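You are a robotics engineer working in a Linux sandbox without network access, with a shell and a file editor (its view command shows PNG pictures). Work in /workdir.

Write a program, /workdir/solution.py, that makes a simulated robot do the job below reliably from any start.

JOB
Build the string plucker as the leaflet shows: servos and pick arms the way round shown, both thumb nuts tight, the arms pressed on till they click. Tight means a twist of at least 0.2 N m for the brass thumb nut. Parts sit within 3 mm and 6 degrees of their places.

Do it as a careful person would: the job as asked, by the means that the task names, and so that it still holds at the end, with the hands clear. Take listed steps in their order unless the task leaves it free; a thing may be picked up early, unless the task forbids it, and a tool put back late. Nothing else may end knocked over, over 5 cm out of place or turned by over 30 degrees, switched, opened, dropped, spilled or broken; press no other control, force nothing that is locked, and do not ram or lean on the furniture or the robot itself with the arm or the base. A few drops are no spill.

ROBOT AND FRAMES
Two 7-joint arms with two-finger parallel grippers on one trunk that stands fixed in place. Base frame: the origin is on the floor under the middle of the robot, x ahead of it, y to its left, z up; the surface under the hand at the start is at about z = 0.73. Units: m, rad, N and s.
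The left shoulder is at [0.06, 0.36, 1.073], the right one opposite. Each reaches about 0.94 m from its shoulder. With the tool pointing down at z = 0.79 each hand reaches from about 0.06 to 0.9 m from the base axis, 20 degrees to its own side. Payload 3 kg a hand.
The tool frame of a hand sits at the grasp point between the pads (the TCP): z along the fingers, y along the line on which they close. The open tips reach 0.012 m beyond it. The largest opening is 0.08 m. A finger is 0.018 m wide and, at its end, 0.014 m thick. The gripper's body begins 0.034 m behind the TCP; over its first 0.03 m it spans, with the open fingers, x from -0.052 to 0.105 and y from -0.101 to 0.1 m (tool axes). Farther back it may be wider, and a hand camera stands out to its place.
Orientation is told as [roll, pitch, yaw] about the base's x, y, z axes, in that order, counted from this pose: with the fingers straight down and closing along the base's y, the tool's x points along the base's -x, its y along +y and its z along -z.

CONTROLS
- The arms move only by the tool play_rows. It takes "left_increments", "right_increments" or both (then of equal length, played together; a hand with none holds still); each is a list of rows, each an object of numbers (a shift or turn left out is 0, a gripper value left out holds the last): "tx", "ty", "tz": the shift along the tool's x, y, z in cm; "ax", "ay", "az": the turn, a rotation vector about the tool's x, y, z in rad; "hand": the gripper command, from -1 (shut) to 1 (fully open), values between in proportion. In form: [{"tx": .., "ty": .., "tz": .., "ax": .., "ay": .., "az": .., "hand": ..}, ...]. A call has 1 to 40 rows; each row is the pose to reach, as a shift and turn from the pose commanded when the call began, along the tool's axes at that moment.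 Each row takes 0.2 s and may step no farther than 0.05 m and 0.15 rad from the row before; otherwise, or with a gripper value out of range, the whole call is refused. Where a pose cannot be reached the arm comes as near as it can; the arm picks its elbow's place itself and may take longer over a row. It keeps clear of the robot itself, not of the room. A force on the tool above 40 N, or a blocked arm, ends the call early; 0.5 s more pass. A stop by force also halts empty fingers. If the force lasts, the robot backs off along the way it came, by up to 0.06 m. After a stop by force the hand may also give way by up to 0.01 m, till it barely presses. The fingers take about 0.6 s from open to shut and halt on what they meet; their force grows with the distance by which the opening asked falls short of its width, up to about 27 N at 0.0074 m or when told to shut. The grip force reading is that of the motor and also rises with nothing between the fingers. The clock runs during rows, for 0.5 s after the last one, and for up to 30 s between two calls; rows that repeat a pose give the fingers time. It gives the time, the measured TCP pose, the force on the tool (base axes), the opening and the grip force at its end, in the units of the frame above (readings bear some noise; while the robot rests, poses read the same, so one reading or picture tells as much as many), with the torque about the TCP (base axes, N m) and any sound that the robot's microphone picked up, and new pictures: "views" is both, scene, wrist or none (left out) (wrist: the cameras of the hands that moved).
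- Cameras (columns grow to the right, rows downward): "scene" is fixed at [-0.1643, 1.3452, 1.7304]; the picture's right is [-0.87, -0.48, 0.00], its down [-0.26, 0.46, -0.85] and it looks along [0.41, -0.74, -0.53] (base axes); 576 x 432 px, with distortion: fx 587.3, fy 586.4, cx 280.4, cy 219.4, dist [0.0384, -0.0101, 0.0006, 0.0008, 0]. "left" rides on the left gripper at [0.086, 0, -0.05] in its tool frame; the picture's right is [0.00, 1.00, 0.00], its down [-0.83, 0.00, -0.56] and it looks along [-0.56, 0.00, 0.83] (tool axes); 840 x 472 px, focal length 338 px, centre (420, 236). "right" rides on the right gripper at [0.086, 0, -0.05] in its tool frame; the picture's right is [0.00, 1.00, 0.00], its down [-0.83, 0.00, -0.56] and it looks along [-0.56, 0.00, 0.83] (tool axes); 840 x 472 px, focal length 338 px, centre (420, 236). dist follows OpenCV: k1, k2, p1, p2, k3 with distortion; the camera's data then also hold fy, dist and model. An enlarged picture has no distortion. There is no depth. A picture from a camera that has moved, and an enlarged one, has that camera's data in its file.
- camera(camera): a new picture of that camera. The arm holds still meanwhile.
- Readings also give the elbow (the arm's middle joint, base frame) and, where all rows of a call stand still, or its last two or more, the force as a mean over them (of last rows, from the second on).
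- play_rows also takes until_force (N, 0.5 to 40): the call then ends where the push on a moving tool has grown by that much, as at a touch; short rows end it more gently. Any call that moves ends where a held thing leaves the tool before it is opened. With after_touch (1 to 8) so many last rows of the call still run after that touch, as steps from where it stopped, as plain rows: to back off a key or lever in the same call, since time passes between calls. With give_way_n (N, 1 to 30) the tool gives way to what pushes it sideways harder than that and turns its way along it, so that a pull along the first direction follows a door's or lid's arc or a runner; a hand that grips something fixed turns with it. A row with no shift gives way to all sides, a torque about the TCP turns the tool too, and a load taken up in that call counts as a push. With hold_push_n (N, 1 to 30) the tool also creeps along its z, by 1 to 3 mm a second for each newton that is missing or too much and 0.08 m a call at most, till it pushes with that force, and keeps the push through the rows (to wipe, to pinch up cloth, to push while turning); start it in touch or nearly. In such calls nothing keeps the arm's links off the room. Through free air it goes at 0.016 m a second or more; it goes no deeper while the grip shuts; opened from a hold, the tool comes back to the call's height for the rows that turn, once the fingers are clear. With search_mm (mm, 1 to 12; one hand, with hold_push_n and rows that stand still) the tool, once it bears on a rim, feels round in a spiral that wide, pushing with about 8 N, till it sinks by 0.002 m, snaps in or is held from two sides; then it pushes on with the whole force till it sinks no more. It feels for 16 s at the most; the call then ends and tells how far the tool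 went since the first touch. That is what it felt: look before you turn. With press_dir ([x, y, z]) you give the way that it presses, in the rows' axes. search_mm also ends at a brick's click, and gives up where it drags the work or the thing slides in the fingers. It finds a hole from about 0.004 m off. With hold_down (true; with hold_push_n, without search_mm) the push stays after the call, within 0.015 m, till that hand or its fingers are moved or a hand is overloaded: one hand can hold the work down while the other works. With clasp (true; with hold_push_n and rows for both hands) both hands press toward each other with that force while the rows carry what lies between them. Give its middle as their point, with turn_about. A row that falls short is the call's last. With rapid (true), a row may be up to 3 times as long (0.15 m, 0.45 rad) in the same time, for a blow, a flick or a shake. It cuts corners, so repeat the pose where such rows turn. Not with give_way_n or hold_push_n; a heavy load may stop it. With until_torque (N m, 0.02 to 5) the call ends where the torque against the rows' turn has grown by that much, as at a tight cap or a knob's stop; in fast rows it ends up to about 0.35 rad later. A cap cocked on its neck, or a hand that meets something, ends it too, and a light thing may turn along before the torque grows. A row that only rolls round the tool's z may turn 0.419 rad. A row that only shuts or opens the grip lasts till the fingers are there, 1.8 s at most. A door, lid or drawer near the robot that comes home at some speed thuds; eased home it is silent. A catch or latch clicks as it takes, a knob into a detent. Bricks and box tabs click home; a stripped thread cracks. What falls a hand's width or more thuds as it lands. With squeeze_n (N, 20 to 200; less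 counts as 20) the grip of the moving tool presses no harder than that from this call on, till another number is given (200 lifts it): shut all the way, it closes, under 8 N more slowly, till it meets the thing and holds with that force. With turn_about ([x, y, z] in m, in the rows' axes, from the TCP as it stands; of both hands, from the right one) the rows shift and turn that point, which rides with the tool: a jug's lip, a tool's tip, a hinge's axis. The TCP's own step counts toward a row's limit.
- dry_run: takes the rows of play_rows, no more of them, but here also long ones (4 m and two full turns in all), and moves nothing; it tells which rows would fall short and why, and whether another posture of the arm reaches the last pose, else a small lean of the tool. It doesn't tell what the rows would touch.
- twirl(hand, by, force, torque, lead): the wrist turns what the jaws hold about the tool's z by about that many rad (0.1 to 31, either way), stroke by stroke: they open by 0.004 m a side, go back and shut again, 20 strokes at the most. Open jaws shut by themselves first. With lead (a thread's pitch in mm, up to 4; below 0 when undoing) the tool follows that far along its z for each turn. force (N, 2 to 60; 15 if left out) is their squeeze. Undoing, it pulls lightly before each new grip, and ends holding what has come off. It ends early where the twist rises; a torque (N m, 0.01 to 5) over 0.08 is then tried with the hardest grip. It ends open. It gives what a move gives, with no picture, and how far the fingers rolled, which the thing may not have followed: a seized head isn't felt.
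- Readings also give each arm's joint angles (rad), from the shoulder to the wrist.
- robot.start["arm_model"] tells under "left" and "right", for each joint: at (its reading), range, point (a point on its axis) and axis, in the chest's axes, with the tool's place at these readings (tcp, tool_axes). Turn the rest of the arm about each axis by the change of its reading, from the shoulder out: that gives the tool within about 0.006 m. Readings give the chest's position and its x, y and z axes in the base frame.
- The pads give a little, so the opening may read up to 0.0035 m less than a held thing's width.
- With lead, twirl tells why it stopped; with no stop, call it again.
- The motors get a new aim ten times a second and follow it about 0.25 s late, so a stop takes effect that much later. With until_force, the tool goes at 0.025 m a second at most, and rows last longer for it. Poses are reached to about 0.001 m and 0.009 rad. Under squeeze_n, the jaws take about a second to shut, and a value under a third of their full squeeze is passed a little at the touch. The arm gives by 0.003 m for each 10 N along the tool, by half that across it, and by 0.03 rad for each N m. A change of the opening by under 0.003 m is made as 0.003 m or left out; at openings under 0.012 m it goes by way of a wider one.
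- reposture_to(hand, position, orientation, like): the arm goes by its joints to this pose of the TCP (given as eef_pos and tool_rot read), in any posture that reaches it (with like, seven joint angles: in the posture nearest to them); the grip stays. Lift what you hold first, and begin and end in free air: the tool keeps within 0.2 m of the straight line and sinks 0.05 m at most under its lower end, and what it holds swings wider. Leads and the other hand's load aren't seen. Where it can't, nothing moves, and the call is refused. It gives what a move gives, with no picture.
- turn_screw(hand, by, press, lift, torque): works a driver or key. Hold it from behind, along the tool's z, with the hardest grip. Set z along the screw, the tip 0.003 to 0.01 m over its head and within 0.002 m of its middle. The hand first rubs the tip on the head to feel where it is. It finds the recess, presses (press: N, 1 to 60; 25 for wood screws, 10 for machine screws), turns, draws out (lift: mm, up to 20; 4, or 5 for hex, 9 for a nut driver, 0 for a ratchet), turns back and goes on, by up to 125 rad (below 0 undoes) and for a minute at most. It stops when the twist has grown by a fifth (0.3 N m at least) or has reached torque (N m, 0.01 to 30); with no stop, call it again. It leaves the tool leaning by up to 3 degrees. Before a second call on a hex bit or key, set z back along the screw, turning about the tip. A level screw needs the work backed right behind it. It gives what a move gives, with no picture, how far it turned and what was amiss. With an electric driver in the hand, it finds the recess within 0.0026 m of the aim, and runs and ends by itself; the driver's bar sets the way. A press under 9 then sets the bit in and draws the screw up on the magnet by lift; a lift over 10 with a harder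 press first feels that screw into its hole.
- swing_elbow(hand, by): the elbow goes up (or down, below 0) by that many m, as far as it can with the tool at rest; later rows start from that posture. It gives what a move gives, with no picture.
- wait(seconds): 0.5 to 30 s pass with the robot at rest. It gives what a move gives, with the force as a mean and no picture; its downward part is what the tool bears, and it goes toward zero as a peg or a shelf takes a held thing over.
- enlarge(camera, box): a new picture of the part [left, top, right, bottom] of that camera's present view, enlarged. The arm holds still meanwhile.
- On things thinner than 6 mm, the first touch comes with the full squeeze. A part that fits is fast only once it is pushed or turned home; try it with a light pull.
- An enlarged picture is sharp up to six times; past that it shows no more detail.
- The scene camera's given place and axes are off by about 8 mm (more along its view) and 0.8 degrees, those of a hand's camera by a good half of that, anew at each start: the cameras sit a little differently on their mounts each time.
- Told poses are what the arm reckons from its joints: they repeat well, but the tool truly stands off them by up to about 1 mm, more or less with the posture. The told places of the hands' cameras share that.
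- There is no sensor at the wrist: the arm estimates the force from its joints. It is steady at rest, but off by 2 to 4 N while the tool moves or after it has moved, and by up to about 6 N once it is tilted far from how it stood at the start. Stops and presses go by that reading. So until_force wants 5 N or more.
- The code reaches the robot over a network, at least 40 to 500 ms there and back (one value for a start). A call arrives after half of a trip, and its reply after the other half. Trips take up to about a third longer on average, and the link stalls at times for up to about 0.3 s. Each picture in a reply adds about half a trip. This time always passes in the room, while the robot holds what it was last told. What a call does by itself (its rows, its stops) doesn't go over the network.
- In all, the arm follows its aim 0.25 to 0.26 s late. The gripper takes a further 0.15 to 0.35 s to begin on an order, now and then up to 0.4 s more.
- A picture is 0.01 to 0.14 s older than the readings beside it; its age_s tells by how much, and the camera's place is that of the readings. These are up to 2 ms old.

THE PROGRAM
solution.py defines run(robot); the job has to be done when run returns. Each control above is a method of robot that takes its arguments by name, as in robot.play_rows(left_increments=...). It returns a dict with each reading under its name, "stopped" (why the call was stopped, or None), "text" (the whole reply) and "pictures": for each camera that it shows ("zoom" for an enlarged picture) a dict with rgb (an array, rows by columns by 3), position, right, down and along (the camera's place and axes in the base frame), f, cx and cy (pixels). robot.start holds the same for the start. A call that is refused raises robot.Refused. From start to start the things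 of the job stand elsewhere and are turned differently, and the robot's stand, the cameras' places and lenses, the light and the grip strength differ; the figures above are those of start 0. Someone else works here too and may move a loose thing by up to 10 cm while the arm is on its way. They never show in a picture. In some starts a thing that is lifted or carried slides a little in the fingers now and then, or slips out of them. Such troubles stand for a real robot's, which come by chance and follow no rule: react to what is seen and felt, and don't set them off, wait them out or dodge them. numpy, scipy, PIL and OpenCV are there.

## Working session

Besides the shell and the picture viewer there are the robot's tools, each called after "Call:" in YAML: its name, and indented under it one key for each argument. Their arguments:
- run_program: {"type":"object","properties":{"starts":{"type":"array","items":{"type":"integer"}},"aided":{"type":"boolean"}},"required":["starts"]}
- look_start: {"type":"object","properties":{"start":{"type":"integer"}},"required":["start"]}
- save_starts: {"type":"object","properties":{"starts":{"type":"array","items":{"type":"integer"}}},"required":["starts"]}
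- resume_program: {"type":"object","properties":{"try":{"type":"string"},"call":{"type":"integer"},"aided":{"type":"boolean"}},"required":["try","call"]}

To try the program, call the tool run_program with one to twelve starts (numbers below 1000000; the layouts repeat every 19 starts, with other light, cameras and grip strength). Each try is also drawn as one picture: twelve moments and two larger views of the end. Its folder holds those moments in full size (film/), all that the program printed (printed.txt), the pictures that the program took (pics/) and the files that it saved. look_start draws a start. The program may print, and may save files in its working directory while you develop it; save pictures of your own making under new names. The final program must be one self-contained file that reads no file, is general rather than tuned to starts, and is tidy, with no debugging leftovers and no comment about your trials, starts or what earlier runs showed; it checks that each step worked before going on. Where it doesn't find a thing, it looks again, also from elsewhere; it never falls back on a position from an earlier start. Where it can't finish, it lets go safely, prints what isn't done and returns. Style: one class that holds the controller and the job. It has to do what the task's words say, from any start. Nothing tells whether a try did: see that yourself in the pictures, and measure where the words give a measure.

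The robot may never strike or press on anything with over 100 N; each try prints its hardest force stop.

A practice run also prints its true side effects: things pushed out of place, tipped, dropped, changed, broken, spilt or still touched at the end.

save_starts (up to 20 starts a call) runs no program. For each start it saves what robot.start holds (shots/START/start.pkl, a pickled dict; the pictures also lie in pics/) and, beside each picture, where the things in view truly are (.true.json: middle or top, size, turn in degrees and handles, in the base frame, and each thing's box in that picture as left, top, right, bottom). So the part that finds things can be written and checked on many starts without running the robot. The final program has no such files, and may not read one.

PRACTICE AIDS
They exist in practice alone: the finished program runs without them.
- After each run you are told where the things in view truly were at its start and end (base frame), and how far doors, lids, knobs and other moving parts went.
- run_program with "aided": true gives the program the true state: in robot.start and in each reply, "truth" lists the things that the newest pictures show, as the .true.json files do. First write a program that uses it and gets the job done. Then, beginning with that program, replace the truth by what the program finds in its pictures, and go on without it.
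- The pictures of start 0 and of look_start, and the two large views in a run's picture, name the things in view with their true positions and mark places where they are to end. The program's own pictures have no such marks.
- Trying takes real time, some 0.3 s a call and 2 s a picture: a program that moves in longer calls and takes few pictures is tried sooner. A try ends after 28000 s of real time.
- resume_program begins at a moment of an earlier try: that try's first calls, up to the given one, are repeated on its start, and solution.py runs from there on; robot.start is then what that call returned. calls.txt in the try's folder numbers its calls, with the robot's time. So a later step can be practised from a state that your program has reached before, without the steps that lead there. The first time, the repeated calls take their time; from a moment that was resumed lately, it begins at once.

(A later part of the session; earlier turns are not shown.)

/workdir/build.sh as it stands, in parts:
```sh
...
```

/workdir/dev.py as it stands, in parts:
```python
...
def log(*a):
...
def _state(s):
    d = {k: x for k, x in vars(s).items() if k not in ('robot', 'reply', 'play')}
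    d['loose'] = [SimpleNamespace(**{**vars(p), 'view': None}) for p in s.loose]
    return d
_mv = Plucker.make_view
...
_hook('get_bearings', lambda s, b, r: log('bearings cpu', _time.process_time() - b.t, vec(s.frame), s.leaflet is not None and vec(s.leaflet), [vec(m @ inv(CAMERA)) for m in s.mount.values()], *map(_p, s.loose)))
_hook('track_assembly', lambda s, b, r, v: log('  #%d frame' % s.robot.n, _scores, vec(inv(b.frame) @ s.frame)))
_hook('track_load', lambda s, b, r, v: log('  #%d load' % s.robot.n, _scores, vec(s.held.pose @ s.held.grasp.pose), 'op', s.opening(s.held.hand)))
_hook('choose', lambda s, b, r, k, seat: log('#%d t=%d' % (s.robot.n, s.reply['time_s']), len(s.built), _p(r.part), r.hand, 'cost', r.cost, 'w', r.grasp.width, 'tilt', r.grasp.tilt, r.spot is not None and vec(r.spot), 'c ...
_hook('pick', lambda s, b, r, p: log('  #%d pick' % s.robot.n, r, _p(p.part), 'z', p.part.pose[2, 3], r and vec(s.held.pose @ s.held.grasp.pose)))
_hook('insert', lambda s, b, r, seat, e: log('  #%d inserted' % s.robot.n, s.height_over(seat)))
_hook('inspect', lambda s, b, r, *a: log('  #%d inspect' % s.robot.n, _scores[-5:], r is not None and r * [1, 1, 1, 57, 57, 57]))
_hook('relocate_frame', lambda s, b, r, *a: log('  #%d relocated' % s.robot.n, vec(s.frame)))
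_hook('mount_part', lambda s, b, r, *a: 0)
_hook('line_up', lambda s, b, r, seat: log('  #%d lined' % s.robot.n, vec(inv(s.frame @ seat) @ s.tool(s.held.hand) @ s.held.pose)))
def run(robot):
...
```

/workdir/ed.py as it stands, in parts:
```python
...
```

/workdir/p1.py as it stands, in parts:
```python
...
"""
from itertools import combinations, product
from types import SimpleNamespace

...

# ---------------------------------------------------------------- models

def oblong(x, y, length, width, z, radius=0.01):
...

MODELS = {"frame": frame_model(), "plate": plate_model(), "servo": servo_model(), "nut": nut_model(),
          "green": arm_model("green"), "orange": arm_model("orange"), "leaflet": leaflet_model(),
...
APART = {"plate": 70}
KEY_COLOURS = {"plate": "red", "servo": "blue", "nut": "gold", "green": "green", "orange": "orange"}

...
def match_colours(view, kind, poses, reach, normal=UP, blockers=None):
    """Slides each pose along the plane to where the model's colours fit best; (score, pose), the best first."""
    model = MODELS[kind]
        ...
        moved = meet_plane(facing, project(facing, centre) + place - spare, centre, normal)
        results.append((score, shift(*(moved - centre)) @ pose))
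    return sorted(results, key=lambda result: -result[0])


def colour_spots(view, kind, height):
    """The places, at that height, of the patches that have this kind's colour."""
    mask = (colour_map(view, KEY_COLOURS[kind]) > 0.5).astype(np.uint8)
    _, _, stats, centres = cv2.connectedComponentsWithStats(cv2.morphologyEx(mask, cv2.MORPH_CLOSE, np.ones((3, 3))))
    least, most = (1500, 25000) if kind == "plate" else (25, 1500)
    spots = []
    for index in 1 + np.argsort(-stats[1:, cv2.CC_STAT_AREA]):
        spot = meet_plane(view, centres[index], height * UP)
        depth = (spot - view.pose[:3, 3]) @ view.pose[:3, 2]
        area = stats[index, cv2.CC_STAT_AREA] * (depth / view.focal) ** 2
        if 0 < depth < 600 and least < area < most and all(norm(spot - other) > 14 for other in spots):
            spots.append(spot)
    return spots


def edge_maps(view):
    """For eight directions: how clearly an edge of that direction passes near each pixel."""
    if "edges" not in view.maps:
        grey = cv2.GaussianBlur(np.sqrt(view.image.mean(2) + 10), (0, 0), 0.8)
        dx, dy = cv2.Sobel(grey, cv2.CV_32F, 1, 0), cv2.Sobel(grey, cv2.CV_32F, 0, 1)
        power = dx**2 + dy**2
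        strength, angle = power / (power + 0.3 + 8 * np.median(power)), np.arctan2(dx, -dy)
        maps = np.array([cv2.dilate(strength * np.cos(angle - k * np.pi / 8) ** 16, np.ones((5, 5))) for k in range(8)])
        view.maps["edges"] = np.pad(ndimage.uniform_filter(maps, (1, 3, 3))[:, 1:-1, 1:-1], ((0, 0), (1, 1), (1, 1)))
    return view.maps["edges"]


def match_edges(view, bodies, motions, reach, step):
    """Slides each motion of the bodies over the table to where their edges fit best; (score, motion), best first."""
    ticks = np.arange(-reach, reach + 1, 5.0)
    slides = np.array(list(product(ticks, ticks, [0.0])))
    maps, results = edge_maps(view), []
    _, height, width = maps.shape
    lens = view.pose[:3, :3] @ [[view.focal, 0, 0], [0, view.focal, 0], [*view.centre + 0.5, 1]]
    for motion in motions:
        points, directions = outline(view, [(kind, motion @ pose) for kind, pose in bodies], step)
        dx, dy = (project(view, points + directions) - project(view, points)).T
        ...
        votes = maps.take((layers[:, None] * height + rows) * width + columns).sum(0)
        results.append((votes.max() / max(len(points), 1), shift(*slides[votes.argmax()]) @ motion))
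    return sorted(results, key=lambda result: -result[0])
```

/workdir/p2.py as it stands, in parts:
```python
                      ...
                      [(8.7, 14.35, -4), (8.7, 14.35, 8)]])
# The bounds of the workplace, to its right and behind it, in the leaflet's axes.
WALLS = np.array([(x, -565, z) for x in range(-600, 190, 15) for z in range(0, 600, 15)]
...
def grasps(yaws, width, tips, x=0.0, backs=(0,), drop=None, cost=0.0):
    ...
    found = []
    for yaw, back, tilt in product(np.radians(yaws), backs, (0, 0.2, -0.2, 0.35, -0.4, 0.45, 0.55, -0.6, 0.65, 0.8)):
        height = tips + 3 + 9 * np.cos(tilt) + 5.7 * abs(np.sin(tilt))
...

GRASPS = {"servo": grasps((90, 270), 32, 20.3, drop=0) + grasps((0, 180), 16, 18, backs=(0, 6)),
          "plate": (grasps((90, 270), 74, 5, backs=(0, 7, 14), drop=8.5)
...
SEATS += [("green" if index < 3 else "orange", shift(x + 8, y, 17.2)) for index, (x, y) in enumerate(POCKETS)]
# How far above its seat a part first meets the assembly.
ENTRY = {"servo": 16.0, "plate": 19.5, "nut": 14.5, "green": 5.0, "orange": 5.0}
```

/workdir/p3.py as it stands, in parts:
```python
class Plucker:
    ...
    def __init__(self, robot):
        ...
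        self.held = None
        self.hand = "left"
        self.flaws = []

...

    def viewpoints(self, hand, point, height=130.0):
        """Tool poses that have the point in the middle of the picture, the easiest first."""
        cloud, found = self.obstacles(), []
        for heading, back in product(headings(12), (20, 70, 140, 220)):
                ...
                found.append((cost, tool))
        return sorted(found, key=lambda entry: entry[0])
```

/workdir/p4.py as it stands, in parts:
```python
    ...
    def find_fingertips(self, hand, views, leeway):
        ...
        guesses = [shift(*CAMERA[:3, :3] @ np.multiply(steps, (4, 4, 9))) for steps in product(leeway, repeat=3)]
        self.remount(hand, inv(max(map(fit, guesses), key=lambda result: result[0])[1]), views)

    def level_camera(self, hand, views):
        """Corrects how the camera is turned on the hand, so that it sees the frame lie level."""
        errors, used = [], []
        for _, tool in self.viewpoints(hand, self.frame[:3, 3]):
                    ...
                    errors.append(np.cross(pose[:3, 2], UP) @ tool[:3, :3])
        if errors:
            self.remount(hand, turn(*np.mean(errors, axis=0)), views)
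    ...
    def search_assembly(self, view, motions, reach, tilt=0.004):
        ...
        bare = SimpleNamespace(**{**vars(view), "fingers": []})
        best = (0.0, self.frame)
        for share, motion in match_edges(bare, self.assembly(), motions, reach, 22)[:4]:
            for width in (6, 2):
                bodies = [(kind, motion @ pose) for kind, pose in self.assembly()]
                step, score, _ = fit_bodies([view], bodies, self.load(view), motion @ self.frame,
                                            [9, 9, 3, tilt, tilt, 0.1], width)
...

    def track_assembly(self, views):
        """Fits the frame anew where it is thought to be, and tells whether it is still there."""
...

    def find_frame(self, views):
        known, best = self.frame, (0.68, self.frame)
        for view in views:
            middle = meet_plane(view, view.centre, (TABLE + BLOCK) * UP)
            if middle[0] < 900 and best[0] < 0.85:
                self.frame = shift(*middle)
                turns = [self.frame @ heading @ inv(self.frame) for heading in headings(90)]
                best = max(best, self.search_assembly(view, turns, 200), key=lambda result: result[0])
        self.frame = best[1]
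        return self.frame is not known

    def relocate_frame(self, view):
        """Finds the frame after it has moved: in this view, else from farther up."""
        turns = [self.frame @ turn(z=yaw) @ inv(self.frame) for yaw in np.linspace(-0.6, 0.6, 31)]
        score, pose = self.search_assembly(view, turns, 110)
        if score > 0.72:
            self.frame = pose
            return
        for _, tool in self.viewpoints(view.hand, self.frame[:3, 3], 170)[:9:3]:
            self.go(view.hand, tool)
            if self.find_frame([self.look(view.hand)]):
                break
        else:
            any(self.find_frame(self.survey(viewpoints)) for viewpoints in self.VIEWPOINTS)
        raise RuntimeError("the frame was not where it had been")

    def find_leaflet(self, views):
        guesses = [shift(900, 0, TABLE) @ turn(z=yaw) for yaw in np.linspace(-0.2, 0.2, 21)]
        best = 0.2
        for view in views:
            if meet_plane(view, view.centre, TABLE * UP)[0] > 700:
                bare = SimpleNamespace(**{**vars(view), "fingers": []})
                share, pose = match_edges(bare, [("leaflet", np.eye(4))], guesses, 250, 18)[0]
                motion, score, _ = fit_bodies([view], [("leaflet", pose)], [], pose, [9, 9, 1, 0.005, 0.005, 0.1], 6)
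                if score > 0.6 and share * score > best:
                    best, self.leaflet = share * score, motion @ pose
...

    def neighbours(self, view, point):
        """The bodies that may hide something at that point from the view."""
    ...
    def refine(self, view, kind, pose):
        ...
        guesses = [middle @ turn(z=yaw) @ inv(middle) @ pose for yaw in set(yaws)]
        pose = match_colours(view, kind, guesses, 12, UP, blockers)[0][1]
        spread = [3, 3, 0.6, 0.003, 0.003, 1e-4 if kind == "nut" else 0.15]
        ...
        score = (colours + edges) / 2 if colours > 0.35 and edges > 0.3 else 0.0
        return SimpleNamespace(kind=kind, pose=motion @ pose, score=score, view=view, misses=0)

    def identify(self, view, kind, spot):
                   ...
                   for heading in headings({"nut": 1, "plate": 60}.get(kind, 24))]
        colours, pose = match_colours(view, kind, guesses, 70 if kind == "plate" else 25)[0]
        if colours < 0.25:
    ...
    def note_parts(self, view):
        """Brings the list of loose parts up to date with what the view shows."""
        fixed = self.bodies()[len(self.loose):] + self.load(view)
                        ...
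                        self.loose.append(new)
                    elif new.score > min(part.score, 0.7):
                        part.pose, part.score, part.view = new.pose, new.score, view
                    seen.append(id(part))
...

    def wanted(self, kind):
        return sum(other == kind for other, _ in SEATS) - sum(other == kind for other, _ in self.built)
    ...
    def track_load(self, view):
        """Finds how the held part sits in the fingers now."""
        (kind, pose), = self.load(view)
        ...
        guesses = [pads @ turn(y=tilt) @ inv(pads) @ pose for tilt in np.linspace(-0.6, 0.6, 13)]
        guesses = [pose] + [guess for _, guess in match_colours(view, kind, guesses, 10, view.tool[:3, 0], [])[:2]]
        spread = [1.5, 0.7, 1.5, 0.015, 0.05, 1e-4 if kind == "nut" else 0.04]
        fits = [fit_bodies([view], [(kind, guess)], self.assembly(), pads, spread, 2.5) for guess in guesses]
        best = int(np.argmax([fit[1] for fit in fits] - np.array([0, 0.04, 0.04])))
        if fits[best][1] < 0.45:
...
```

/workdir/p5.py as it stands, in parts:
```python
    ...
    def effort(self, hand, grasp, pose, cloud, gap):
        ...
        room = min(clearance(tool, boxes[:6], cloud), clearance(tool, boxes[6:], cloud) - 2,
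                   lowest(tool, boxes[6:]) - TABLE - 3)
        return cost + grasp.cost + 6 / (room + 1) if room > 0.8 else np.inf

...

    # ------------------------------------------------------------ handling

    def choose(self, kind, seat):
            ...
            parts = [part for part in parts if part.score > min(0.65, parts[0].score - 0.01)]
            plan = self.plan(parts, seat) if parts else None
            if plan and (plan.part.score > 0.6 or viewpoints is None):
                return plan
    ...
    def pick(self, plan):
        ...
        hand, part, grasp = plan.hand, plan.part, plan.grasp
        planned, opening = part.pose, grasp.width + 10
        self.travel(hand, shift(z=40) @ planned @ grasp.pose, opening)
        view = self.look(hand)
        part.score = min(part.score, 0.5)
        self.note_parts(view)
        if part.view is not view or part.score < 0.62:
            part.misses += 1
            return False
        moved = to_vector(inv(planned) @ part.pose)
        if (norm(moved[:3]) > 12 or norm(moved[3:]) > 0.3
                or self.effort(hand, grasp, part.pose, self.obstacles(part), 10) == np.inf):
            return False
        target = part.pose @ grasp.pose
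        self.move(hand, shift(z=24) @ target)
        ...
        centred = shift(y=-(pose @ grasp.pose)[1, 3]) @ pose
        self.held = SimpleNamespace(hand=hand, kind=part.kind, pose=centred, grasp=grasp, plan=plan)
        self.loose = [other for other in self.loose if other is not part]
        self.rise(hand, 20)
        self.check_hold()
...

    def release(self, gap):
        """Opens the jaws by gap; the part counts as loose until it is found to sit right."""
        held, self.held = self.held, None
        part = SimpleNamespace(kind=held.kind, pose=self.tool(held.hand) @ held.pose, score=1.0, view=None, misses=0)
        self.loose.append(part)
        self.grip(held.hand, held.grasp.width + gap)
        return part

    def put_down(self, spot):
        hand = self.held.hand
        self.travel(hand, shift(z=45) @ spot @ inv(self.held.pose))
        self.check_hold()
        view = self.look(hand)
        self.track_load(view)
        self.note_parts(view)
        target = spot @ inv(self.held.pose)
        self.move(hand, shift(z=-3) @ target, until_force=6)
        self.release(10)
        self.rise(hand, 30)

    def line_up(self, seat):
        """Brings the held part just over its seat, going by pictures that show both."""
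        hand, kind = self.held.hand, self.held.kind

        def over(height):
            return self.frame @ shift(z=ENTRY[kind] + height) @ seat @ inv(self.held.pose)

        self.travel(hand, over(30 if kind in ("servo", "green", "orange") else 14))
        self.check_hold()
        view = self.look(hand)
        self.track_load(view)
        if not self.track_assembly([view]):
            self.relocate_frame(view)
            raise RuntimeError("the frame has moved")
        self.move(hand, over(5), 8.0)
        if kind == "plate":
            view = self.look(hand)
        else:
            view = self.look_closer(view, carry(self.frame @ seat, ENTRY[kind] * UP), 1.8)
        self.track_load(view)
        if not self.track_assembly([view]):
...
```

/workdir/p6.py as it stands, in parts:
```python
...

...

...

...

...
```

```bash
cd /workdir && export OPENBLAS_NUM_THREADS=1 && mkdir -p bak1 && cp p?.py dev.py bak1/ && cat > /tmp/e.py <<'E'
from ed import *
# ---------------- p1
sub('p1.py',
('''# ---------------------------------------------------------------- models
''','''def lean_of(pose):
    return np.arctan2(norm(pose[:2, 2]), pose[2, 2])


def lies_flat(pose):
    return lean_of(pose) < 0.17 and abs(pose[2, 3] - TABLE) < 4


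def best(results):
    return max(results, key=itemgetter(0))


def ranked(results):
    return sorted(results, key=itemgetter(0), reverse=True)


# ---------------------------------------------------------------- models
'''),
('from types import','from operator import itemgetter\nfrom types import'),
('''to where the model's colours fit best; (score, pose), the best first."""''','''to where the model's colours fit best; gives (score, pose) for each."""'''),
('''        results.append((score, shift(*(moved - centre)) @ pose))
    return sorted(results, key=lambda result: -result[0])
''','''        results.append((score, shift(*(moved - centre)) @ pose))
    return results


def match_in_space(views, kind, poses, reach):
    """match_colours in several views at once: each pose goes to where the lines of sight to its matches cross."""
    middle, results = MODELS[kind].middle, []
    for pose, *matches in zip(poses, *(match_colours(view, kind, poses, reach) for view in views)):
        scores = np.array([max(score, 0.01) for score, _ in matches])
        points = np.array([carry(match, middle) for _, match in matches])
        rays = unit(points - [view.pose[:3, 3] for view in views])
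        pulls = (1.001 * np.eye(3) - rays[:, None] * rays[:, :, None]) * scores[:, None, None] ** 2
        point = np.linalg.solve(pulls.sum(0), np.einsum("vij,vj->i", pulls, points))
        score = np.mean(scores / (1 + (norm(np.cross(rays, points - point), axis=1) / 8) ** 2))
        results.append((score, shift(*point - carry(pose, middle)) @ pose))
    return results


def match_attitudes(views, kind, spot):
    """The few likeliest poses of a part that lies anyhow near the spot."""
    middle, steps = shift(*MODELS[kind].middle), np.array(list(product((0, -1, 1), repeat=3)))
    leans = [turn(*Rotation.align_vectors([UP], [unit(step)])[0].as_rotvec()) for step in steps[1:]]
    guesses = [shift(*spot) @ heading @ lean @ inv(middle) for heading in headings(24) for lean in leans]
    axes, found = [2] if kind == "nut" else [0, 1, 2], []
    for _, pose in ranked(match_in_space(views, kind, guesses, 35 + APART.get(kind, 0))):
        if len(found) < 8 and all((pose.T @ other)[axes, axes].min() < 0.85 for other in found):
            found.append(pose)
    for angle in (0.2, 0.1, 0.05):
        found = [best(match_in_space(views, kind, [pose @ middle @ turn(*angle * step) @ inv(middle)
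                                                   for step in steps], 10))[1] for pose in found]
    return found


def blanked(view, bodies):
    """The view with the colours of these bodies taken out of its colour maps."""
    maps = {"dark": colour_map(view, "dark")}
    for name in HUES:
        keep = np.ones(view.image.shape[:2], np.float32)
        for kind, pose in bodies:
            points = carry(pose, MODELS[kind].skin[MODELS[kind].colours == name])
            columns, rows = project(view, points[in_picture(view, points, 0)]).astype(int).T
            keep[rows, columns] = 0
        maps[name] = colour_map(view, name) * cv2.erode(keep, np.ones((int(view.focal / 50) | 1,) * 2))
    return SimpleNamespace(**{**vars(view), "maps": maps})
'''),
('''shift(*slides[votes.argmax()]) @ motion))
    return sorted(results, key=lambda result: -result[0])''','''shift(*slides[votes.argmax()]) @ motion))
    return ranked(results)'''))
# ---------------- p2
sub('p2.py',
('product(np.radians(yaws), backs, (0, 0.2, -0.2, 0.35, -0.4, 0.45, 0.55, -0.6, 0.65, 0.8))','product(np.radians(yaws), backs, TILTS)'),
('# The bounds of the workplace','TILTS = (0, 0.2, -0.2, 0.35, -0.4, 0.45, 0.55, -0.6, 0.65, 0.8)\n# The bounds of the workplace'),
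('''GRASPS = {"servo"''','''def pinches(kind, pose):
    """Grasps for a part that lies at this pose, whichever way up."""
    found = []
    for (centre, axis, width), side, tilt, lift in product(PINCHES[kind], (1, -1), np.arange(-0.6, 1, 0.1), (0, 3, 6, 9)):
        closing = side * unit(np.cross(pose[:3, 2], UP + 1e-3) if axis is None else pose[:3, axis])
        across = unit(np.cross(UP + 1e-3, closing))
        tool = shift(*carry(pose, np.array(centre)) + lift * UP)
        tool[:3, :3] = np.c_[across, closing, np.cross(across, closing)]
        if abs(closing[2]) < 0.6:
            found.append(SimpleNamespace(pose=inv(pose) @ tool @ turn(y=tilt) @ shift(z=-3), width=width, cost=lift / 6))
    return found


# The middle, axis and width of each way to take a part between the jaws; a nut is taken across any diameter.
PINCHES = {"servo": [((0, 0, 17), 0, 43), ((0, 0, 16), 1, 16), ((-9, 0, 15), 2, 30)], "plate": [],
           "nut": [((0, 0, 10), None, 26), ((0, 0, 7.4), 2, 15)]}
PINCHES["green"] = PINCHES["orange"] = [((12, 0, 3.5), 0, 38), ((0, 0, 6.5), 1, 14), ((0, 0, 6.5), 2, 13)]
GRASPS = {"servo"'''),
('''# How far above its seat a part first meets the assembly.
''','''# How far above its seat a part first meets the assembly, and from where on it is well on its way in.
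'''))
open('p2.py','a').write('')
s=open('p2.py').read().rstrip('\n')+'\nENGAGED = {"servo": 6.0, "plate": 12.5, "nut": 10.0, "green": 3.0, "orange": 3.0}\n\n\n'; open('p2.py','w').write(s)
# ---------------- p3
sub('p3.py',
('''        self.hand = "left"
''','''        self.lost = None
        self.hand = "left"
'''),
('''    def viewpoints(self, hand, point, height=130.0):
        """Tool poses that have the point in the middle of the picture, the easiest first."""
        cloud, found = self.obstacles(), []''','''    def look_around(self, hand, point, height=130.0):
        """Yields views of the point from different sides, the easiest first."""
        cloud, found, sides = self.obstacles(), [], []'''),
('''        return sorted(found, key=lambda entry: entry[0])
''','''        for _, tool in sorted(found, key=itemgetter(0)):
            side = unit((tool @ CAMERA)[:3, 3] - point)
            if len(sides) < 3 and all(side @ other < 0.8 for other in sides):
                sides.append(side)
                self.travel(hand, tool, None if self.held else 80)
                yield self.look(hand)
'''))
# ---------------- p4
cut('p4.py','        errors, used = [], []','        if errors:','''        errors = []
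        for view in self.look_around(hand, self.frame[:3, 3]):
            views.append(view)
            score, pose = self.search_assembly(view, [np.eye(4)], 15, 0.02)
            if score > 0.65:
                errors.append(np.cross(pose[:3, 2], UP) @ view.tool[:3, :3])
            if len(errors) == 2:
                break
''')
cut('p4.py','        best = (0.0, self.frame)','    def track_assembly','''        results = [(0.0, self.frame)]
        for share, motion in match_edges(bare, self.assembly(), motions, reach, 22)[:4]:
            for width in (6, 2):
                bodies = [(kind, motion @ pose) for kind, pose in self.assembly()]
                step, score, _ = fit_bodies([view], bodies, self.load(view), motion @ self.frame,
                                            [9, 9, 3, tilt, tilt, 0.1], width)
                motion = step @ motion
            results.append((score * (share > 0.3), motion @ self.frame))
        return best(results)

''')
cut('p4.py','    def find_frame','    def neighbours','''    def find_frame(self, views):
        known, results = self.frame, [(0.68, self.frame)]
        for view in views:
            middle = meet_plane(view, view.centre, (TABLE + BLOCK) * UP)
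            if middle[0] < 900 and best(results)[0] < 0.85:
                self.frame = shift(*middle)
                turns = [self.frame @ heading @ inv(self.frame) for heading in headings(90)]
                results.append(self.search_assembly(view, turns, 200))
        self.frame = best(results)[1]
        return self.frame is not known

    def relocate_frame(self, view):
        """Finds the frame after it has moved: in this view, else from farther up, else anywhere on the table."""
        turns = [self.frame @ turn(z=yaw) @ inv(self.frame) for yaw in np.linspace(-0.6, 0.6, 31)]
        for view in chain([view], self.look_around(view.hand, self.frame[:3, 3], 170)):
            score, pose = self.search_assembly(view, turns, 120)
            if score > 0.66:
                self.frame = pose
                return
        if not any(self.find_frame(self.survey(viewpoints)) for viewpoints in self.VIEWPOINTS):
            raise RuntimeError("the frame is nowhere to be seen")

    def find_leaflet(self, views):
        guesses = [shift(900, 0, TABLE) @ turn(z=yaw) for yaw in np.linspace(-0.2, 0.2, 21)]
        results = [(0.2, self.leaflet)]
        for view in views:
            if meet_plane(view, view.centre, TABLE * UP)[0] > 700:
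                bare = SimpleNamespace(**{**vars(view), "fingers": []})
                share, pose = match_edges(bare, [("leaflet", np.eye(4))], guesses, 250, 18)[0]
                motion, score, _ = fit_bodies([view], [("leaflet", pose)], [], pose, [9, 9, 1, 0.005, 0.005, 0.1], 6)
                results.append((share * score * (score > 0.6), motion @ pose))
        self.leaflet = best(results)[1]
        return self.leaflet is not None

''')
sub('p1.py',('import combinations, product','import chain, combinations, product'))
sub('p4.py',
('inv(max(map(fit, guesses), key=lambda result: result[0])[1])','inv(best(map(fit, guesses))[1])'),
('pose = match_colours(view, kind, guesses, 12, UP, blockers)[0][1]','pose = best(match_colours(view, kind, guesses, 12, UP, blockers))[1]'),
('return SimpleNamespace(kind=kind, pose=motion @ pose, score=score, view=view, misses=0)','return new_part(kind, motion @ pose, score)'),
('colours, pose = match_colours(view, kind, guesses, 70 if kind == "plate" else 25)[0]','colours, pose = best(match_colours(view, kind, guesses, 70 if kind == "plate" else 25))'),
('''        """Brings the list of loose parts up to date with what the view shows."""''','''        """Brings the list of parts that lie flat on the table up to date with what the view shows."""'''),
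('''                    elif new.score > min(part.score, 0.7):
                        part.pose, part.score, part.view = new.pose, new.score, view''','''                    elif new.score > min(part.score, 0.7) and lies_flat(part.pose):
                        part.pose, part.score = new.pose, new.score'''),
('''    def wanted(self''','''    def fit_freely(self, views, part, pose):
        """The part's best pose near this one, wherever it rests, after its score."""
        model, blockers = MODELS[part.kind], self.bodies(part)
        for reach in (4, 2):
            motion, edges, _ = fit_bodies(views, [(part.kind, pose)], blockers, shift(*carry(pose, model.middle)),
                                          [3, 3, 3, 0.1, 0.1, 0.1], reach * model.pitch + 1)
            pose = motion @ pose
        colours = np.mean([match_colours(view, part.kind, [pose], 2, UP, blockers)[0][0] for view in views])
        return (colours + edges) / 2 * (carry(pose, model.cloud)[:, 2].min() > TABLE - 4), pose

    def examine(self, part):
        """Looks at the part from three sides to learn how it lies; tells whether it is there."""
        spot, known = carry(part.pose, MODELS[part.kind].middle), self.bodies(part)
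        views = [view if part.kind == "plate" else self.look_closer(view, spot, 2.2)
                 for view in self.look_around(self.hand, spot)]
        if len(views) < 2:
            return False
        guesses = match_attitudes([blanked(view, known) for view in views], part.kind, spot)
        score, pose = best(self.fit_freely(views, part, guess) for guess in guesses)
        if score > 0.6:
            part.pose, part.score, part.examined = pose, score, True
        return score > 0.6

    def locate(self, kind, place):
        """Looks round the place for a part that has got away."""
        tried = []
        for view in self.look_around(self.hand, place, 170):
            spots = colour_spots(blanked(view, self.bodies()), kind, place[2])
            for spot in sorted(spots, key=lambda spot: norm(spot - place))[:2]:
                if norm(spot - place) < 300 and all(norm(spot - other) > 25 for other in tried):
                    tried.append(spot)
                    part = new_part(kind, shift(*spot - MODELS[kind].middle))
                    if self.examine(part):
                        self.loose.append(part)
                        return

    def confirm(self, view, part):
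        """Brings the part's pose up to date from a close view; tells whether it lies as it was thought to."""
        if lies_flat(part.pose):
            part.score = min(part.score, 0.5)
            self.note_parts(view)
        else:
            part.score, part.pose = self.fit_freely([view], part, part.pose)
        if part.score > (0.55 if part.examined else SURE[part.kind]):
            return True
        part.misses += 1
        if any(part is other for other in self.loose):
            self.examine(part)
        return False

    def forget(self, part):
        self.loose = [other for other in self.loose if other is not part]

    def wanted(self'''),
('''        """Finds how the held part sits in the fingers now."""''','''        """Finds how the held part sits in the fingers now, and tells whether it shows there."""'''),
('''        guesses = [pose] + [guess for _, guess in match_colours(view, kind, guesses, 10, view.tool[:3, 0], [])[:2]]
''','''        matches = ranked(match_colours(view, kind, guesses, 10, view.tool[:3, 0], []))
        guesses = [pose] + [guess for _, guess in matches[:2]]
'''))
cut('p4.py','        best = int(np.argmax',None,'''        score, pose = best((score - 0.04 * (guess is not pose), motion @ guess)
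                           for guess, (motion, score, _) in zip(guesses, fits))
        if score > 0.5:
            self.held.pose = inv(view.tool) @ pose
        return score > 0.5

''')
sub('p1.py',('''KEY_COLOURS = {''','''# The least score of a part that is seen from close by to lie the right way up.
SURE = {"plate": 0.7, "servo": 0.7, "nut": 0.87, "green": 0.75, "orange": 0.75}
KEY_COLOURS = {'''),
('''MODELS = {"frame"''','''def new_part(kind, pose, score=1.0):
    return SimpleNamespace(kind=kind, pose=pose, score=score, misses=0, examined=False)


MODELS = {"frame"'''))
# ---------------- p5
sub('p5.py',
('''                   lowest(tool, boxes[6:]) - TABLE - 3)
        return cost + grasp.cost + 6 / (room + 1) if room > 0.8 else np.inf''','''                   lowest(tool, boxes[6:]) - TABLE - 3)
        return cost + grasp.cost + 6 / (room + 1) if room > 0.8 and lowest(tool, boxes) > TABLE - 1 else np.inf'''),
('''    # ------------------------------------------------------------ handling
''','''    def plan_righting(self, part):
        """A way to take the part from however it lies and to set it on a free spot, as upright as can be."""
        cloud, model, ways = self.obstacles(part), MODELS[part.kind], []
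        for hand, grasp in product(HANDS, pinches(part.kind, part.pose)):
            effort = self.effort(hand, grasp, part.pose, cloud, 8)
            if effort < np.inf and lowest(part.pose @ grasp.pose, hand_boxes(grasp.width + 8)) > TABLE + 1:
                for tilt, drop in product(np.arange(-0.6, 1, 0.1), (0, 4, 8)):
                    pose = tool_pose(0, 0, 0, 0, tilt) @ inv(grasp.pose)
                    pose = shift(z=TABLE + drop - carry(pose, model.cloud)[:, 2].min()) @ pose
                    if lowest(pose @ grasp.pose, hand_boxes(grasp.width)) > TABLE + 1:
                        ways.append((20 * lean_of(pose) + effort + drop / 4 + abs(tilt), hand, grasp, pose))
        places = self.free_spots(part.kind, cloud, np.array([560, part.pose[1, 3] / 2]))[:3]
        for (cost, hand, grasp, pose), place in product(sorted(ways, key=itemgetter(0)), places):
            spots = [shift(*place) @ heading @ pose for heading in headings(8)]
            ease, spot = best((-self.effort(hand, grasp, spot, cloud, 11)
                               - min(strain(hand, spot @ grasp.pose @ turn(y=-1.2 * np.sign((spot @ grasp.pose)[2, 0]))), 2),
                               spot) for spot in spots)
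            if ease > -np.inf:
                return SimpleNamespace(cost=cost, part=part, hand=hand, grasp=grasp, seat=None, spot=spot)
        return None

    # ------------------------------------------------------------ handling
'''),
('''            plan = self.plan(parts, seat) if parts else None
''','''            parts = [part for part in parts if not lies_flat(part.pose)] or parts
            plan = parts and (self.plan(parts, seat) or self.plan_righting(parts[0]))
'''),
('''        planned, opening = part.pose, grasp.width + 10
        self.travel(hand, shift(z=40) @ planned @ grasp.pose, opening)
        view = self.look(hand)
        part.score = min(part.score, 0.5)
        self.note_parts(view)
        if part.view is not view or part.score < 0.62:
            part.misses += 1
            return False
        moved = to_vector(inv(planned) @ part.pose)
        if (norm(moved[:3]) > 12 or norm(moved[3:]) > 0.3
                or self.effort(hand, grasp, part.pose, self.obstacles(part), 10) == np.inf):
            return False
''','''        planned, gap = part.pose, 10 if lies_flat(part.pose) else 7
        opening = grasp.width + gap
        self.travel(hand, shift(z=40) @ planned @ grasp.pose, opening)
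        if not self.confirm(self.look(hand), part):
            return False
        moved = to_vector(inv(planned) @ part.pose)
        if (norm(moved[:3]) > 12 or norm(moved[3:]) > 0.3
                or self.effort(hand, grasp, part.pose, self.obstacles(part), gap - 1) == np.inf):
            return False
'''),
('''        self.loose = [other for other in self.loose if other is not part]
''','''        self.forget(part)
'''),
('grasp=grasp, plan=plan)','grasp=grasp, plan=plan, setbacks=0)'))
cut('p5.py','    def release(',None,'''    def release(self, gap):
        """Opens the jaws by gap; the part counts as loose until it is found to sit right."""
        held, self.held = self.held, None
        self.loose.append(new_part(held.kind, self.tool(held.hand) @ held.pose))
        self.grip(held.hand, held.grasp.width + gap)
        return self.loose[-1]

    def lose(self, part):
        self.forget(part)
        self.lost = np.r_[carry(part.pose, MODELS[part.kind].middle)[:2], TABLE + 20]

    def put_down(self, spot):
        hand = self.held.hand
        self.travel(hand, shift(z=45) @ spot @ inv(self.held.pose))
        self.check_hold()
        view = self.look(hand)
        known = self.track_load(view)
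        self.note_parts(view)
        self.move(hand, shift(z=-3 if lean_of(spot) < 0.01 else 0) @ spot @ inv(self.held.pose), until_force=7)
        part = self.release(14)
        if not known or not lies_flat(part.pose):
            self.lose(part)
        self.rise(hand, 35)

    def line_up(self, seat):
        """Brings the held part just over its seat, going by pictures that show both."""
        hand, kind = self.held.hand, self.held.kind

        def over(height):
            return self.frame @ shift(z=ENTRY[kind] + height) @ seat @ inv(self.held.pose)

        def take_in(view):
            self.check_hold()
            if not self.track_load(view):
                raise RuntimeError(f"the {kind} part does not sit in the fingers as it should")
            if not self.track_assembly([view]):
                self.relocate_frame(view)
                raise RuntimeError("the frame has moved")

        self.travel(hand, over(14 if kind in ("plate", "nut") else 30))
        view = self.look(hand)
        take_in(view)
        self.move(hand, over(5), 8.0)
        take_in(self.look(hand) if kind == "plate"
                else self.look_closer(view, carry(self.frame @ seat, ENTRY[kind] * UP), 1.8))
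        self.move(hand, over(3))
        self.settle(hand, over(1.5), 0.3, 140 if kind == "plate" else 20, 4)

    def height_over(self, seat):
        return (inv(self.frame @ seat) @ self.tool(self.held.hand) @ self.held.pose)[2, 3]

    def lower(self, hand, depth, force):
        """Goes straight down until that force is felt, by depth at most."""
        return self.move(hand, shift(z=-depth) @ self.tool(hand), 3.0, until_force=force)

    def insert(self, seat):
        """Lowers the held part until it is well on its way in; it feels for the way if it catches."""
        hand, kind = self.held.hand, self.held.kind
        self.check_hold()
        self.lower(hand, self.height_over(seat) + 4, 7)
        self.check_hold()
        if self.height_over(seat) > ENGAGED[kind]:
            self.play(hand, [{}] * 4, hold_push_n=10, search_mm=2, press_dir=(-self.tool(hand)[2, :3]).tolist())
        if self.height_over(seat) > ENGAGED[kind]:
            raise RuntimeError(f"the {kind} part did not go in")

''')
# ---------------- p6
cut('p6.py','    def inspect(','    def press(','''    def misfit(self, part, seat):
        """How far the part is from its seat, whether it is on its way in, and whether it sits right."""
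        pose = inv(self.frame @ seat) @ part.pose
        side, height, lean = norm(pose[:2, 3]), pose[2, 3], lean_of(pose)
        yaw = 0.0 if part.kind == "nut" else abs(np.arctan2(pose[1, 0], pose[0, 0]))
        engaged = side < 3.5 and height < ENTRY[part.kind] + 2 and lean < 0.2 and yaw < 0.2
        sits = engaged and side < 2.5 and height < 1.8 and yaw < 0.09 and lean < (0.012 if part.kind == "plate" else 0.09)
        return SimpleNamespace(height=height, yaw=yaw, engaged=engaged, sits=sits)

    def inspect(self, part, seat):
        """Looks at a part that was let go over its seat and gives its misfit."""
        hand, kind, before = self.hand, part.kind, self.frame
        self.settle(hand, shift(z=TABLE + 95 - self.tool(hand)[2, 3]) @ self.tool(hand), 4)
        view = self.look(hand)
        if not self.track_assembly([view], [(kind, part.pose)]):
            self.relocate_frame(view)
            part.pose = self.frame @ inv(before) @ part.pose
            raise RuntimeError("the frame has moved")
        sideways, fits = 0.3 if kind == "nut" else 0.7, []
        spread = [sideways, sideways, 3, 0.03, 0.03, 1e-4 if kind == "nut" else 0.1]
        for guess in (self.frame @ seat @ shift(z=height) for height in (0, 3, 6, 10, 14)):
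            motion, score, _ = fit_bodies([view], [(kind, guess)], self.assembly(), guess, spread, 3)
            fits.append((score, motion @ guess))
        part.score, part.pose = best(fits)
        if part.score < 0.68 and not self.examine(part):
            self.lose(part)
        if self.lost is not None or not self.misfit(part, seat).engaged:
            raise RuntimeError(f"the {kind} part is not on its seat")
        return self.misfit(part, seat)

''')
sub('p4.py',('''    def track_assembly(self, views):''','''    def track_assembly(self, views, extra=()):'''),
('''for kind, pose in self.assembly()]
        fits = [fit_bodies(views''','''for kind, pose in [*self.assembly(), *extra]]
        fits = [fit_bodies(views'''))
sub('p6.py',('[(kind, part.pose)]):','[(kind, self.frame @ seat)]):'))
cut('p6.py','    def seat_servo(','    def free_sweep(','''    def fasten_flat(self, part, seat):
        """Presses a servo or the plate down where it has not dropped home by itself."""
        for point in [(-33, 0, 12.8), (33, 0, 12.8)] if part.kind == "plate" else [(-8, 0, 30)]:
            if self.inspect(part, seat).sits:
                return True
            self.press(self.hand, carry(inv(self.frame) @ part.pose, np.array(point)), 9)
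        return self.inspect(part, seat).sits

    def fasten_arm(self, part, seat):
        if self.inspect(part, seat).yaw > 0.07:
            return False
        clicked = any(self.press(self.hand, carry(seat, 14 * UP), force) for force in (27, 30))
        if not self.inspect(part, seat).sits:
            if not clicked:
                return False
            self.flaws.append(f"one {part.kind} arm sits askew")
        if not clicked:
            self.flaws.append(f"one {part.kind} arm was not heard to click")
        return True

''')
cut('p6.py','        tools, twists = [tool_pose',None,'''        twists, step = [0.0] * 3, min(0.3, (first - last) / 1.5)
        for yaw in first - step * np.arange(45) % (first - last - step):
            twists.append(self.stroke(hand, tool_pose(*place, yaw), tool_pose(*place, yaw - step)))
            if sorted(twists)[-3] > 1.1 * TIGHT:
                break
        log('   twists', first - last, np.array(twists[3:]))
        return sorted(twists)[-3]

    def fasten_nut(self, part, seat):
        for _ in range(4):
            height = self.inspect(part, seat).height
            if height < 1.5:
                break
            self.run_down(self.hand, seat, min(height, THREAD))
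        else:
            raise RuntimeError("the nut does not run down")
        twist = self.tighten(self.hand, seat)
        if twist < TIGHT:
            self.flaws.append(f"a thumb nut took a twist of only {twist:.2f} N m")
        return True

    def mount_part(self, kind, seat):
        """One go at getting a part of this kind onto its seat, from wherever the last go left off."""
        if self.lost is not None:
            place, self.lost = self.lost, None
            self.locate(kind, place)
        part = next((part for part in self.loose
                     if part.kind == kind and not part.misses and self.misfit(part, seat).engaged), None)
        if part is None:
            if not self.held and not self.pick(self.choose(kind, seat)):
                return
            plan = self.held.plan
            if plan.spot is not None or self.held.setbacks > 1:
                self.put_down(plan.part.pose if plan.spot is None else plan.spot)
                return
            self.line_up(plan.seat)
            self.insert(plan.seat)
            part = self.release({"servo": 8, "plate": 6, "nut": 8}.get(kind, 4))
        fasten = self.fasten_arm if kind in ARMS else self.fasten_nut if kind == "nut" else self.fasten_flat
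        if not fasten(part, seat):
            part.misses, part.examined = 1, True
            raise RuntimeError(f"the {kind} part does not sit right")
        self.forget(part)
        self.built.append((kind, seat))

    def recover(self):
        """Gets the hand clear after a setback and notes where a part was lost."""
        hand, held = self.hand, self.held
        self.grip(hand, 0 if held else self.opening(hand) + 6)
        if held:
            held.setbacks += 1
            if self.opening(hand) < 3:
                self.held = None
                self.lose(new_part(held.kind, self.tool(hand) @ held.pose))
        self.rise(hand, max(0, TABLE + 100 - self.tool(hand)[2, 3]))

    def attempt(self, step, *arguments):
        try:
            step(*arguments)
        except (RuntimeError, self.robot.Refused) as setback:
            print(f"Setback: {setback}.")
            with suppress(self.robot.Refused):
                self.recover()

    def build(self):
        for _ in range(2):
            if not self.loose:
                self.attempt(self.get_bearings)
        goes = 0
        while self.frame is not None and len(self.built) < len(SEATS) and goes < 14:
            count = len(self.built)
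            self.attempt(self.mount_part, *SEATS[count])
            goes = goes + 1 if len(self.built) == count else 0
        if self.held:
            self.attempt(self.put_down, self.held.plan.part.pose)
        for hand in sorted(HANDS, key=lambda hand: hand != self.hand):
            self.attempt(self.park, hand)
        missing = [f"{self.wanted(kind)} x {kind} not mounted" for kind in KEY_COLOURS if self.wanted(kind)]
        print(f"Not done: {'; '.join(missing + self.flaws)}." if missing or self.flaws else "The plucker is built.")


def run(robot):
    Plucker(robot).build()
''')
sub('p1.py',('from itertools','from contextlib import suppress\nfrom itertools'))
sub('dev.py',("    d['loose'] = [SimpleNamespace(**{**vars(p), 'view': None}) for p in s.loose]\n",""),
("lambda s, b, r, v: log('  #%d frame'","lambda s, b, r, *a: log('  #%d frame'"),
("'tilt', r.grasp.tilt,","'tilt', getattr(r.grasp, 'tilt', None),"),
("r, seat, e:","r, seat:"),
("r is not None and r * [1, 1, 1, 57, 57, 57]","vec(inv(s.frame @ a[1]) @ a[0].pose), r.sits"),
("_hook('mount_part'","_hook('examine', lambda s, b, r, p: log('  #%d examine' % s.robot.n, r, _p(p), 'z', p.pose[2, 3] - TABLE, 'up', p.pose[2, :3], 'cpu', _time.process_time() - b.t))\n_hook('press', lambda s, b, r, *a: log('  #%d press' % s.robot.n, a[-1], r))\n_hook('mount_part'"))
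E
python /tmp/e.py && sh build.sh && python -m pyflakes solution.py 2>&1 | head; python t7.py 0 5 9
```

```text
python3.13: No module named pyflakes
0 14s sL1 sL1 sL1 sL1 sL1 sL1 pL5t11/74 nL1 nR1 gL4t11/14 gL7t20/14 gR6> gL2 oR4 oR4 oR7t-11/14> oL3
5 22s sR1 sR4 sL6t-11/32> sR1 sL2 sL5t11/32 sL5> sR1 pL12t31/8 nL2 nR2 gR2 gL6> gR2 G-NONE oR2 oR5t11/14 oR9t20/14
9 22s sL1 sR3t-11/32 sR4 sL1 sL2 sL12t-34/32> sR1 P-NONE nL1 nR1 gL2 gR4 gR2 oR7> oL3 oR7t20/14 oR7t20/14
```

```bash
cd /workdir && export OPENBLAS_NUM_THREADS=1 && cat >> dev.py <<'E'
_sb = []
_rc = Plucker.recover
def _recover(s):
    _sb.append(len(s.built))
    if _sb.count(len(s.built)) > 4: raise SystemError('too many setbacks')
    _rc(s)
Plucker.recover = _recover
E
sh build.sh
python - <<'E'
from off import *
exec(open('t7.py').read().split('for n in')[0].replace('from off import *',''))
T=truth(0); s=Plucker(SimpleNamespace(start={})); s.frame=T[0][1]; s.leaflet=shift(835,110,730)
for k,R in [('servo',turn(x=np.pi/2)),('servo',turn(y=2.83)),('servo',turn(y=2.0)),('servo',turn(y=1.24)),('nut',turn(x=np.pi)),('nut',turn(x=np.pi/2)),('nut',turn(x=.92)),('green',turn(x=1.6)@turn(z=-.1)),('green',turn(x=np.pi)@turn(y=.6))]:
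    p=shift(520,-100,0)@turn(z=1)@R; p[2,3]=TABLE-carry(p,MODELS[k].cloud)[:,2].min(); part=new_part(k,p); s.loose=[part]; t=time.time()
    a=s.plan([part],[q for kk,q in SEATS if kk==k][0]); t1=time.time()
    pl=s.plan_righting(part); tp=p@pl.grasp.pose; tq=pl.spot@pl.grasp.pose
    print(k,a is not None,'%.0f->%.0f'%(lean_of(p)*57.3,lean_of(pl.spot)*57.3),pl.hand,pl.grasp.width,'lift',pl.grasp.cost*6,'tilts %.0f %.0f'%(np.arcsin(tp[2,0])*57.3,np.arcsin(tq[2,0])*57.3),'drop %.0f'%(carry(pl.spot,MODELS[k].cloud)[:,2].min()-TABLE),tq[:3,3],tq[:3,2],'%.1f %.1fs'%(t1-t,time.time()-t1))
E
```

```text
servo False 90->10 right 43 lift 9.0 tilts -29 52 drop 0 [540.   -40.   751.33] [-0.55  0.55 -0.62] 0.9 1.2s
servo False 162->76 right 16 lift 3.0 tilts 52 -34 drop 4 [540.   -40.   757.56] [-0.4   0.4  -0.83] 0.9 1.4s
servo False 115->29 left 16 lift 9.0 tilts -34 52 drop 0 [540.   -40.   753.71] [ 0.55  0.55 -0.62] 1.0 1.9s
servo True 71->2 right 16 lift 0.0 tilts 40 -29 drop 0 [540.  -40.  749.2] [ 0.34 -0.34 -0.88] 1.5 1.6s
nut False 180->105 right 26 lift 9.0 tilts 46 -29 drop 0 [540.   -40.   748.63] [ 0.34 -0.34 -0.88] 0.6 0.5s
nut False 90->10 right 26 lift 9.0 tilts 52 -29 drop 4 [540.   -40.   749.54] [ 0.34 -0.34 -0.88] 0.8 1.6s
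nut True 53->1 right 26 lift 3.0 tilts 40 -11 drop 0 [540.   -40.   744.98] [ 0.    0.2  -0.98] 1.1 0.8s
green False 92->34 right 38 lift 9.0 tilts -6 52 drop 8 [540.   -40.   751.54] [-0.55  0.55 -0.62] 1.2 0.9s
green False 146->71 right 14 lift 9.0 tilts 46 -29 drop 4 [540.   -40.   747.76] [ 0.34 -0.34 -0.88] 1.1 0.8s
```

```bash
cd /workdir && export OPENBLAS_NUM_THREADS=1 && cat > /tmp/e.py <<'E'
from ed import *
cut('p2.py','def pinches(','# The middle, axis','''def pinches(kind, pose):
    """Grasps for a part that lies at this pose, whichever way up."""
    found = []
    for (centre, axis, width), side in product(PINCHES[kind], (1, -1)):
        closing = side * unit(np.cross(pose[:3, 2], UP + 1e-3) if axis is None else pose[:3, axis])
        slope = np.arcsin(closing[2] - np.clip(closing[2], -0.12, 0.12))
        jaws = shift(*carry(pose, np.array(centre))) @ turn(z=np.arctan2(-closing[0], closing[1])) @ turn(x=slope)
        for tilt, (aside, depth) in product(STEEP_TILTS, ((0, 3), (2, 6), (4, 8), (5, 9))):
            tool = jaws @ tool_pose(0, 0, 0, 0, tilt) @ shift(aside * np.sign(tilt), 0, -depth)
            found.append(SimpleNamespace(pose=inv(pose) @ tool, width=width, cost=aside**2 / 8 + 4 * abs(slope)))
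    return found


''')
sub('p2.py',('# The bounds of the workplace','STEEP_TILTS = np.linspace(-0.6, 0.9, 21)\n# The bounds of the workplace'))
sub('p5.py',('product(np.arange(-0.6, 1, 0.1), (0, 4, 8))','product(STEEP_TILTS, (0, 4, 8, 12))'),('hand_boxes(grasp.width + 8)) > TABLE + 1:','hand_boxes(grasp.width + 8)) > TABLE + 0.5:'))
E
python /tmp/e.py; cat > t11.py <<'E'
from off import *
T=truth(0); s=Plucker(SimpleNamespace(start={})); s.frame=T[0][1]; s.leaflet=shift(835,110,730)
for k,R in [('servo',turn(x=np.pi/2)),('servo',turn(y=2.83)),('servo',turn(y=2.0)),('nut',turn(x=np.pi)),('nut',turn(x=np.pi/2)),('green',turn(x=1.6)@turn(z=-.1)),('green',turn(x=np.pi)@turn(y=.6))]:
    p=shift(520,-100,0)@turn(z=1)@R; p[2,3]=TABLE-carry(p,MODELS[k].cloud)[:,2].min(); part=new_part(k,p); s.loose=[part]; t1=time.time()
    pl=s.plan_righting(part); tp=p@pl.grasp.pose; tq=pl.spot@pl.grasp.pose
    print(k,'%.0f->%.0f'%(lean_of(p)*57.3,lean_of(pl.spot)*57.3),pl.hand,pl.grasp.width,'cost %.1f'%pl.grasp.cost,'tilts %.0f %.0f'%(np.arcsin(tp[2,0])*57.3,np.arcsin(tq[2,0])*57.3),'drop %.0f'%(carry(pl.spot,MODELS[k].cloud)[:,2].min()-TABLE),tq[:3,3],tq[:3,2],'%.1fs'%(time.time()-t1))
E
python t11.py; sh build.sh
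```

```text
servo 90->13 right 43 cost 2.0 tilts 47 -30 drop 0 [540.   -40.   753.04] [-0.35  0.35 -0.87] 3.3s
servo 162->76 right 16 cost 0.5 tilts 52 -34 drop 4 [540.  -40.  758.7] [-0.4   0.4  -0.83] 3.7s
servo 115->33 left 16 cost 0.0 tilts -30 52 drop 0 [540.   -40.   753.45] [ 0.55  0.55 -0.62] 4.1s
nut 180->107 left 26 cost 3.1 tilts -21 52 drop 4 [540.   -40.   749.31] [ 0.55  0.55 -0.62] 0.7s
nut 90->13 right 26 cost 0.5 tilts 47 -30 drop 4 [540.   -40.   749.92] [-0.35  0.35 -0.87] 4.3s
green 92->14 right 38 cost 3.1 tilts -26 52 drop 12 [540.   -40.   748.53] [-0.55  0.55 -0.62] 2.2s
green 146->68 right 14 cost 2.0 tilts 47 -30 drop 8 [540.   -40.   751.83] [-0.35  0.35 -0.87] 3.5s
```

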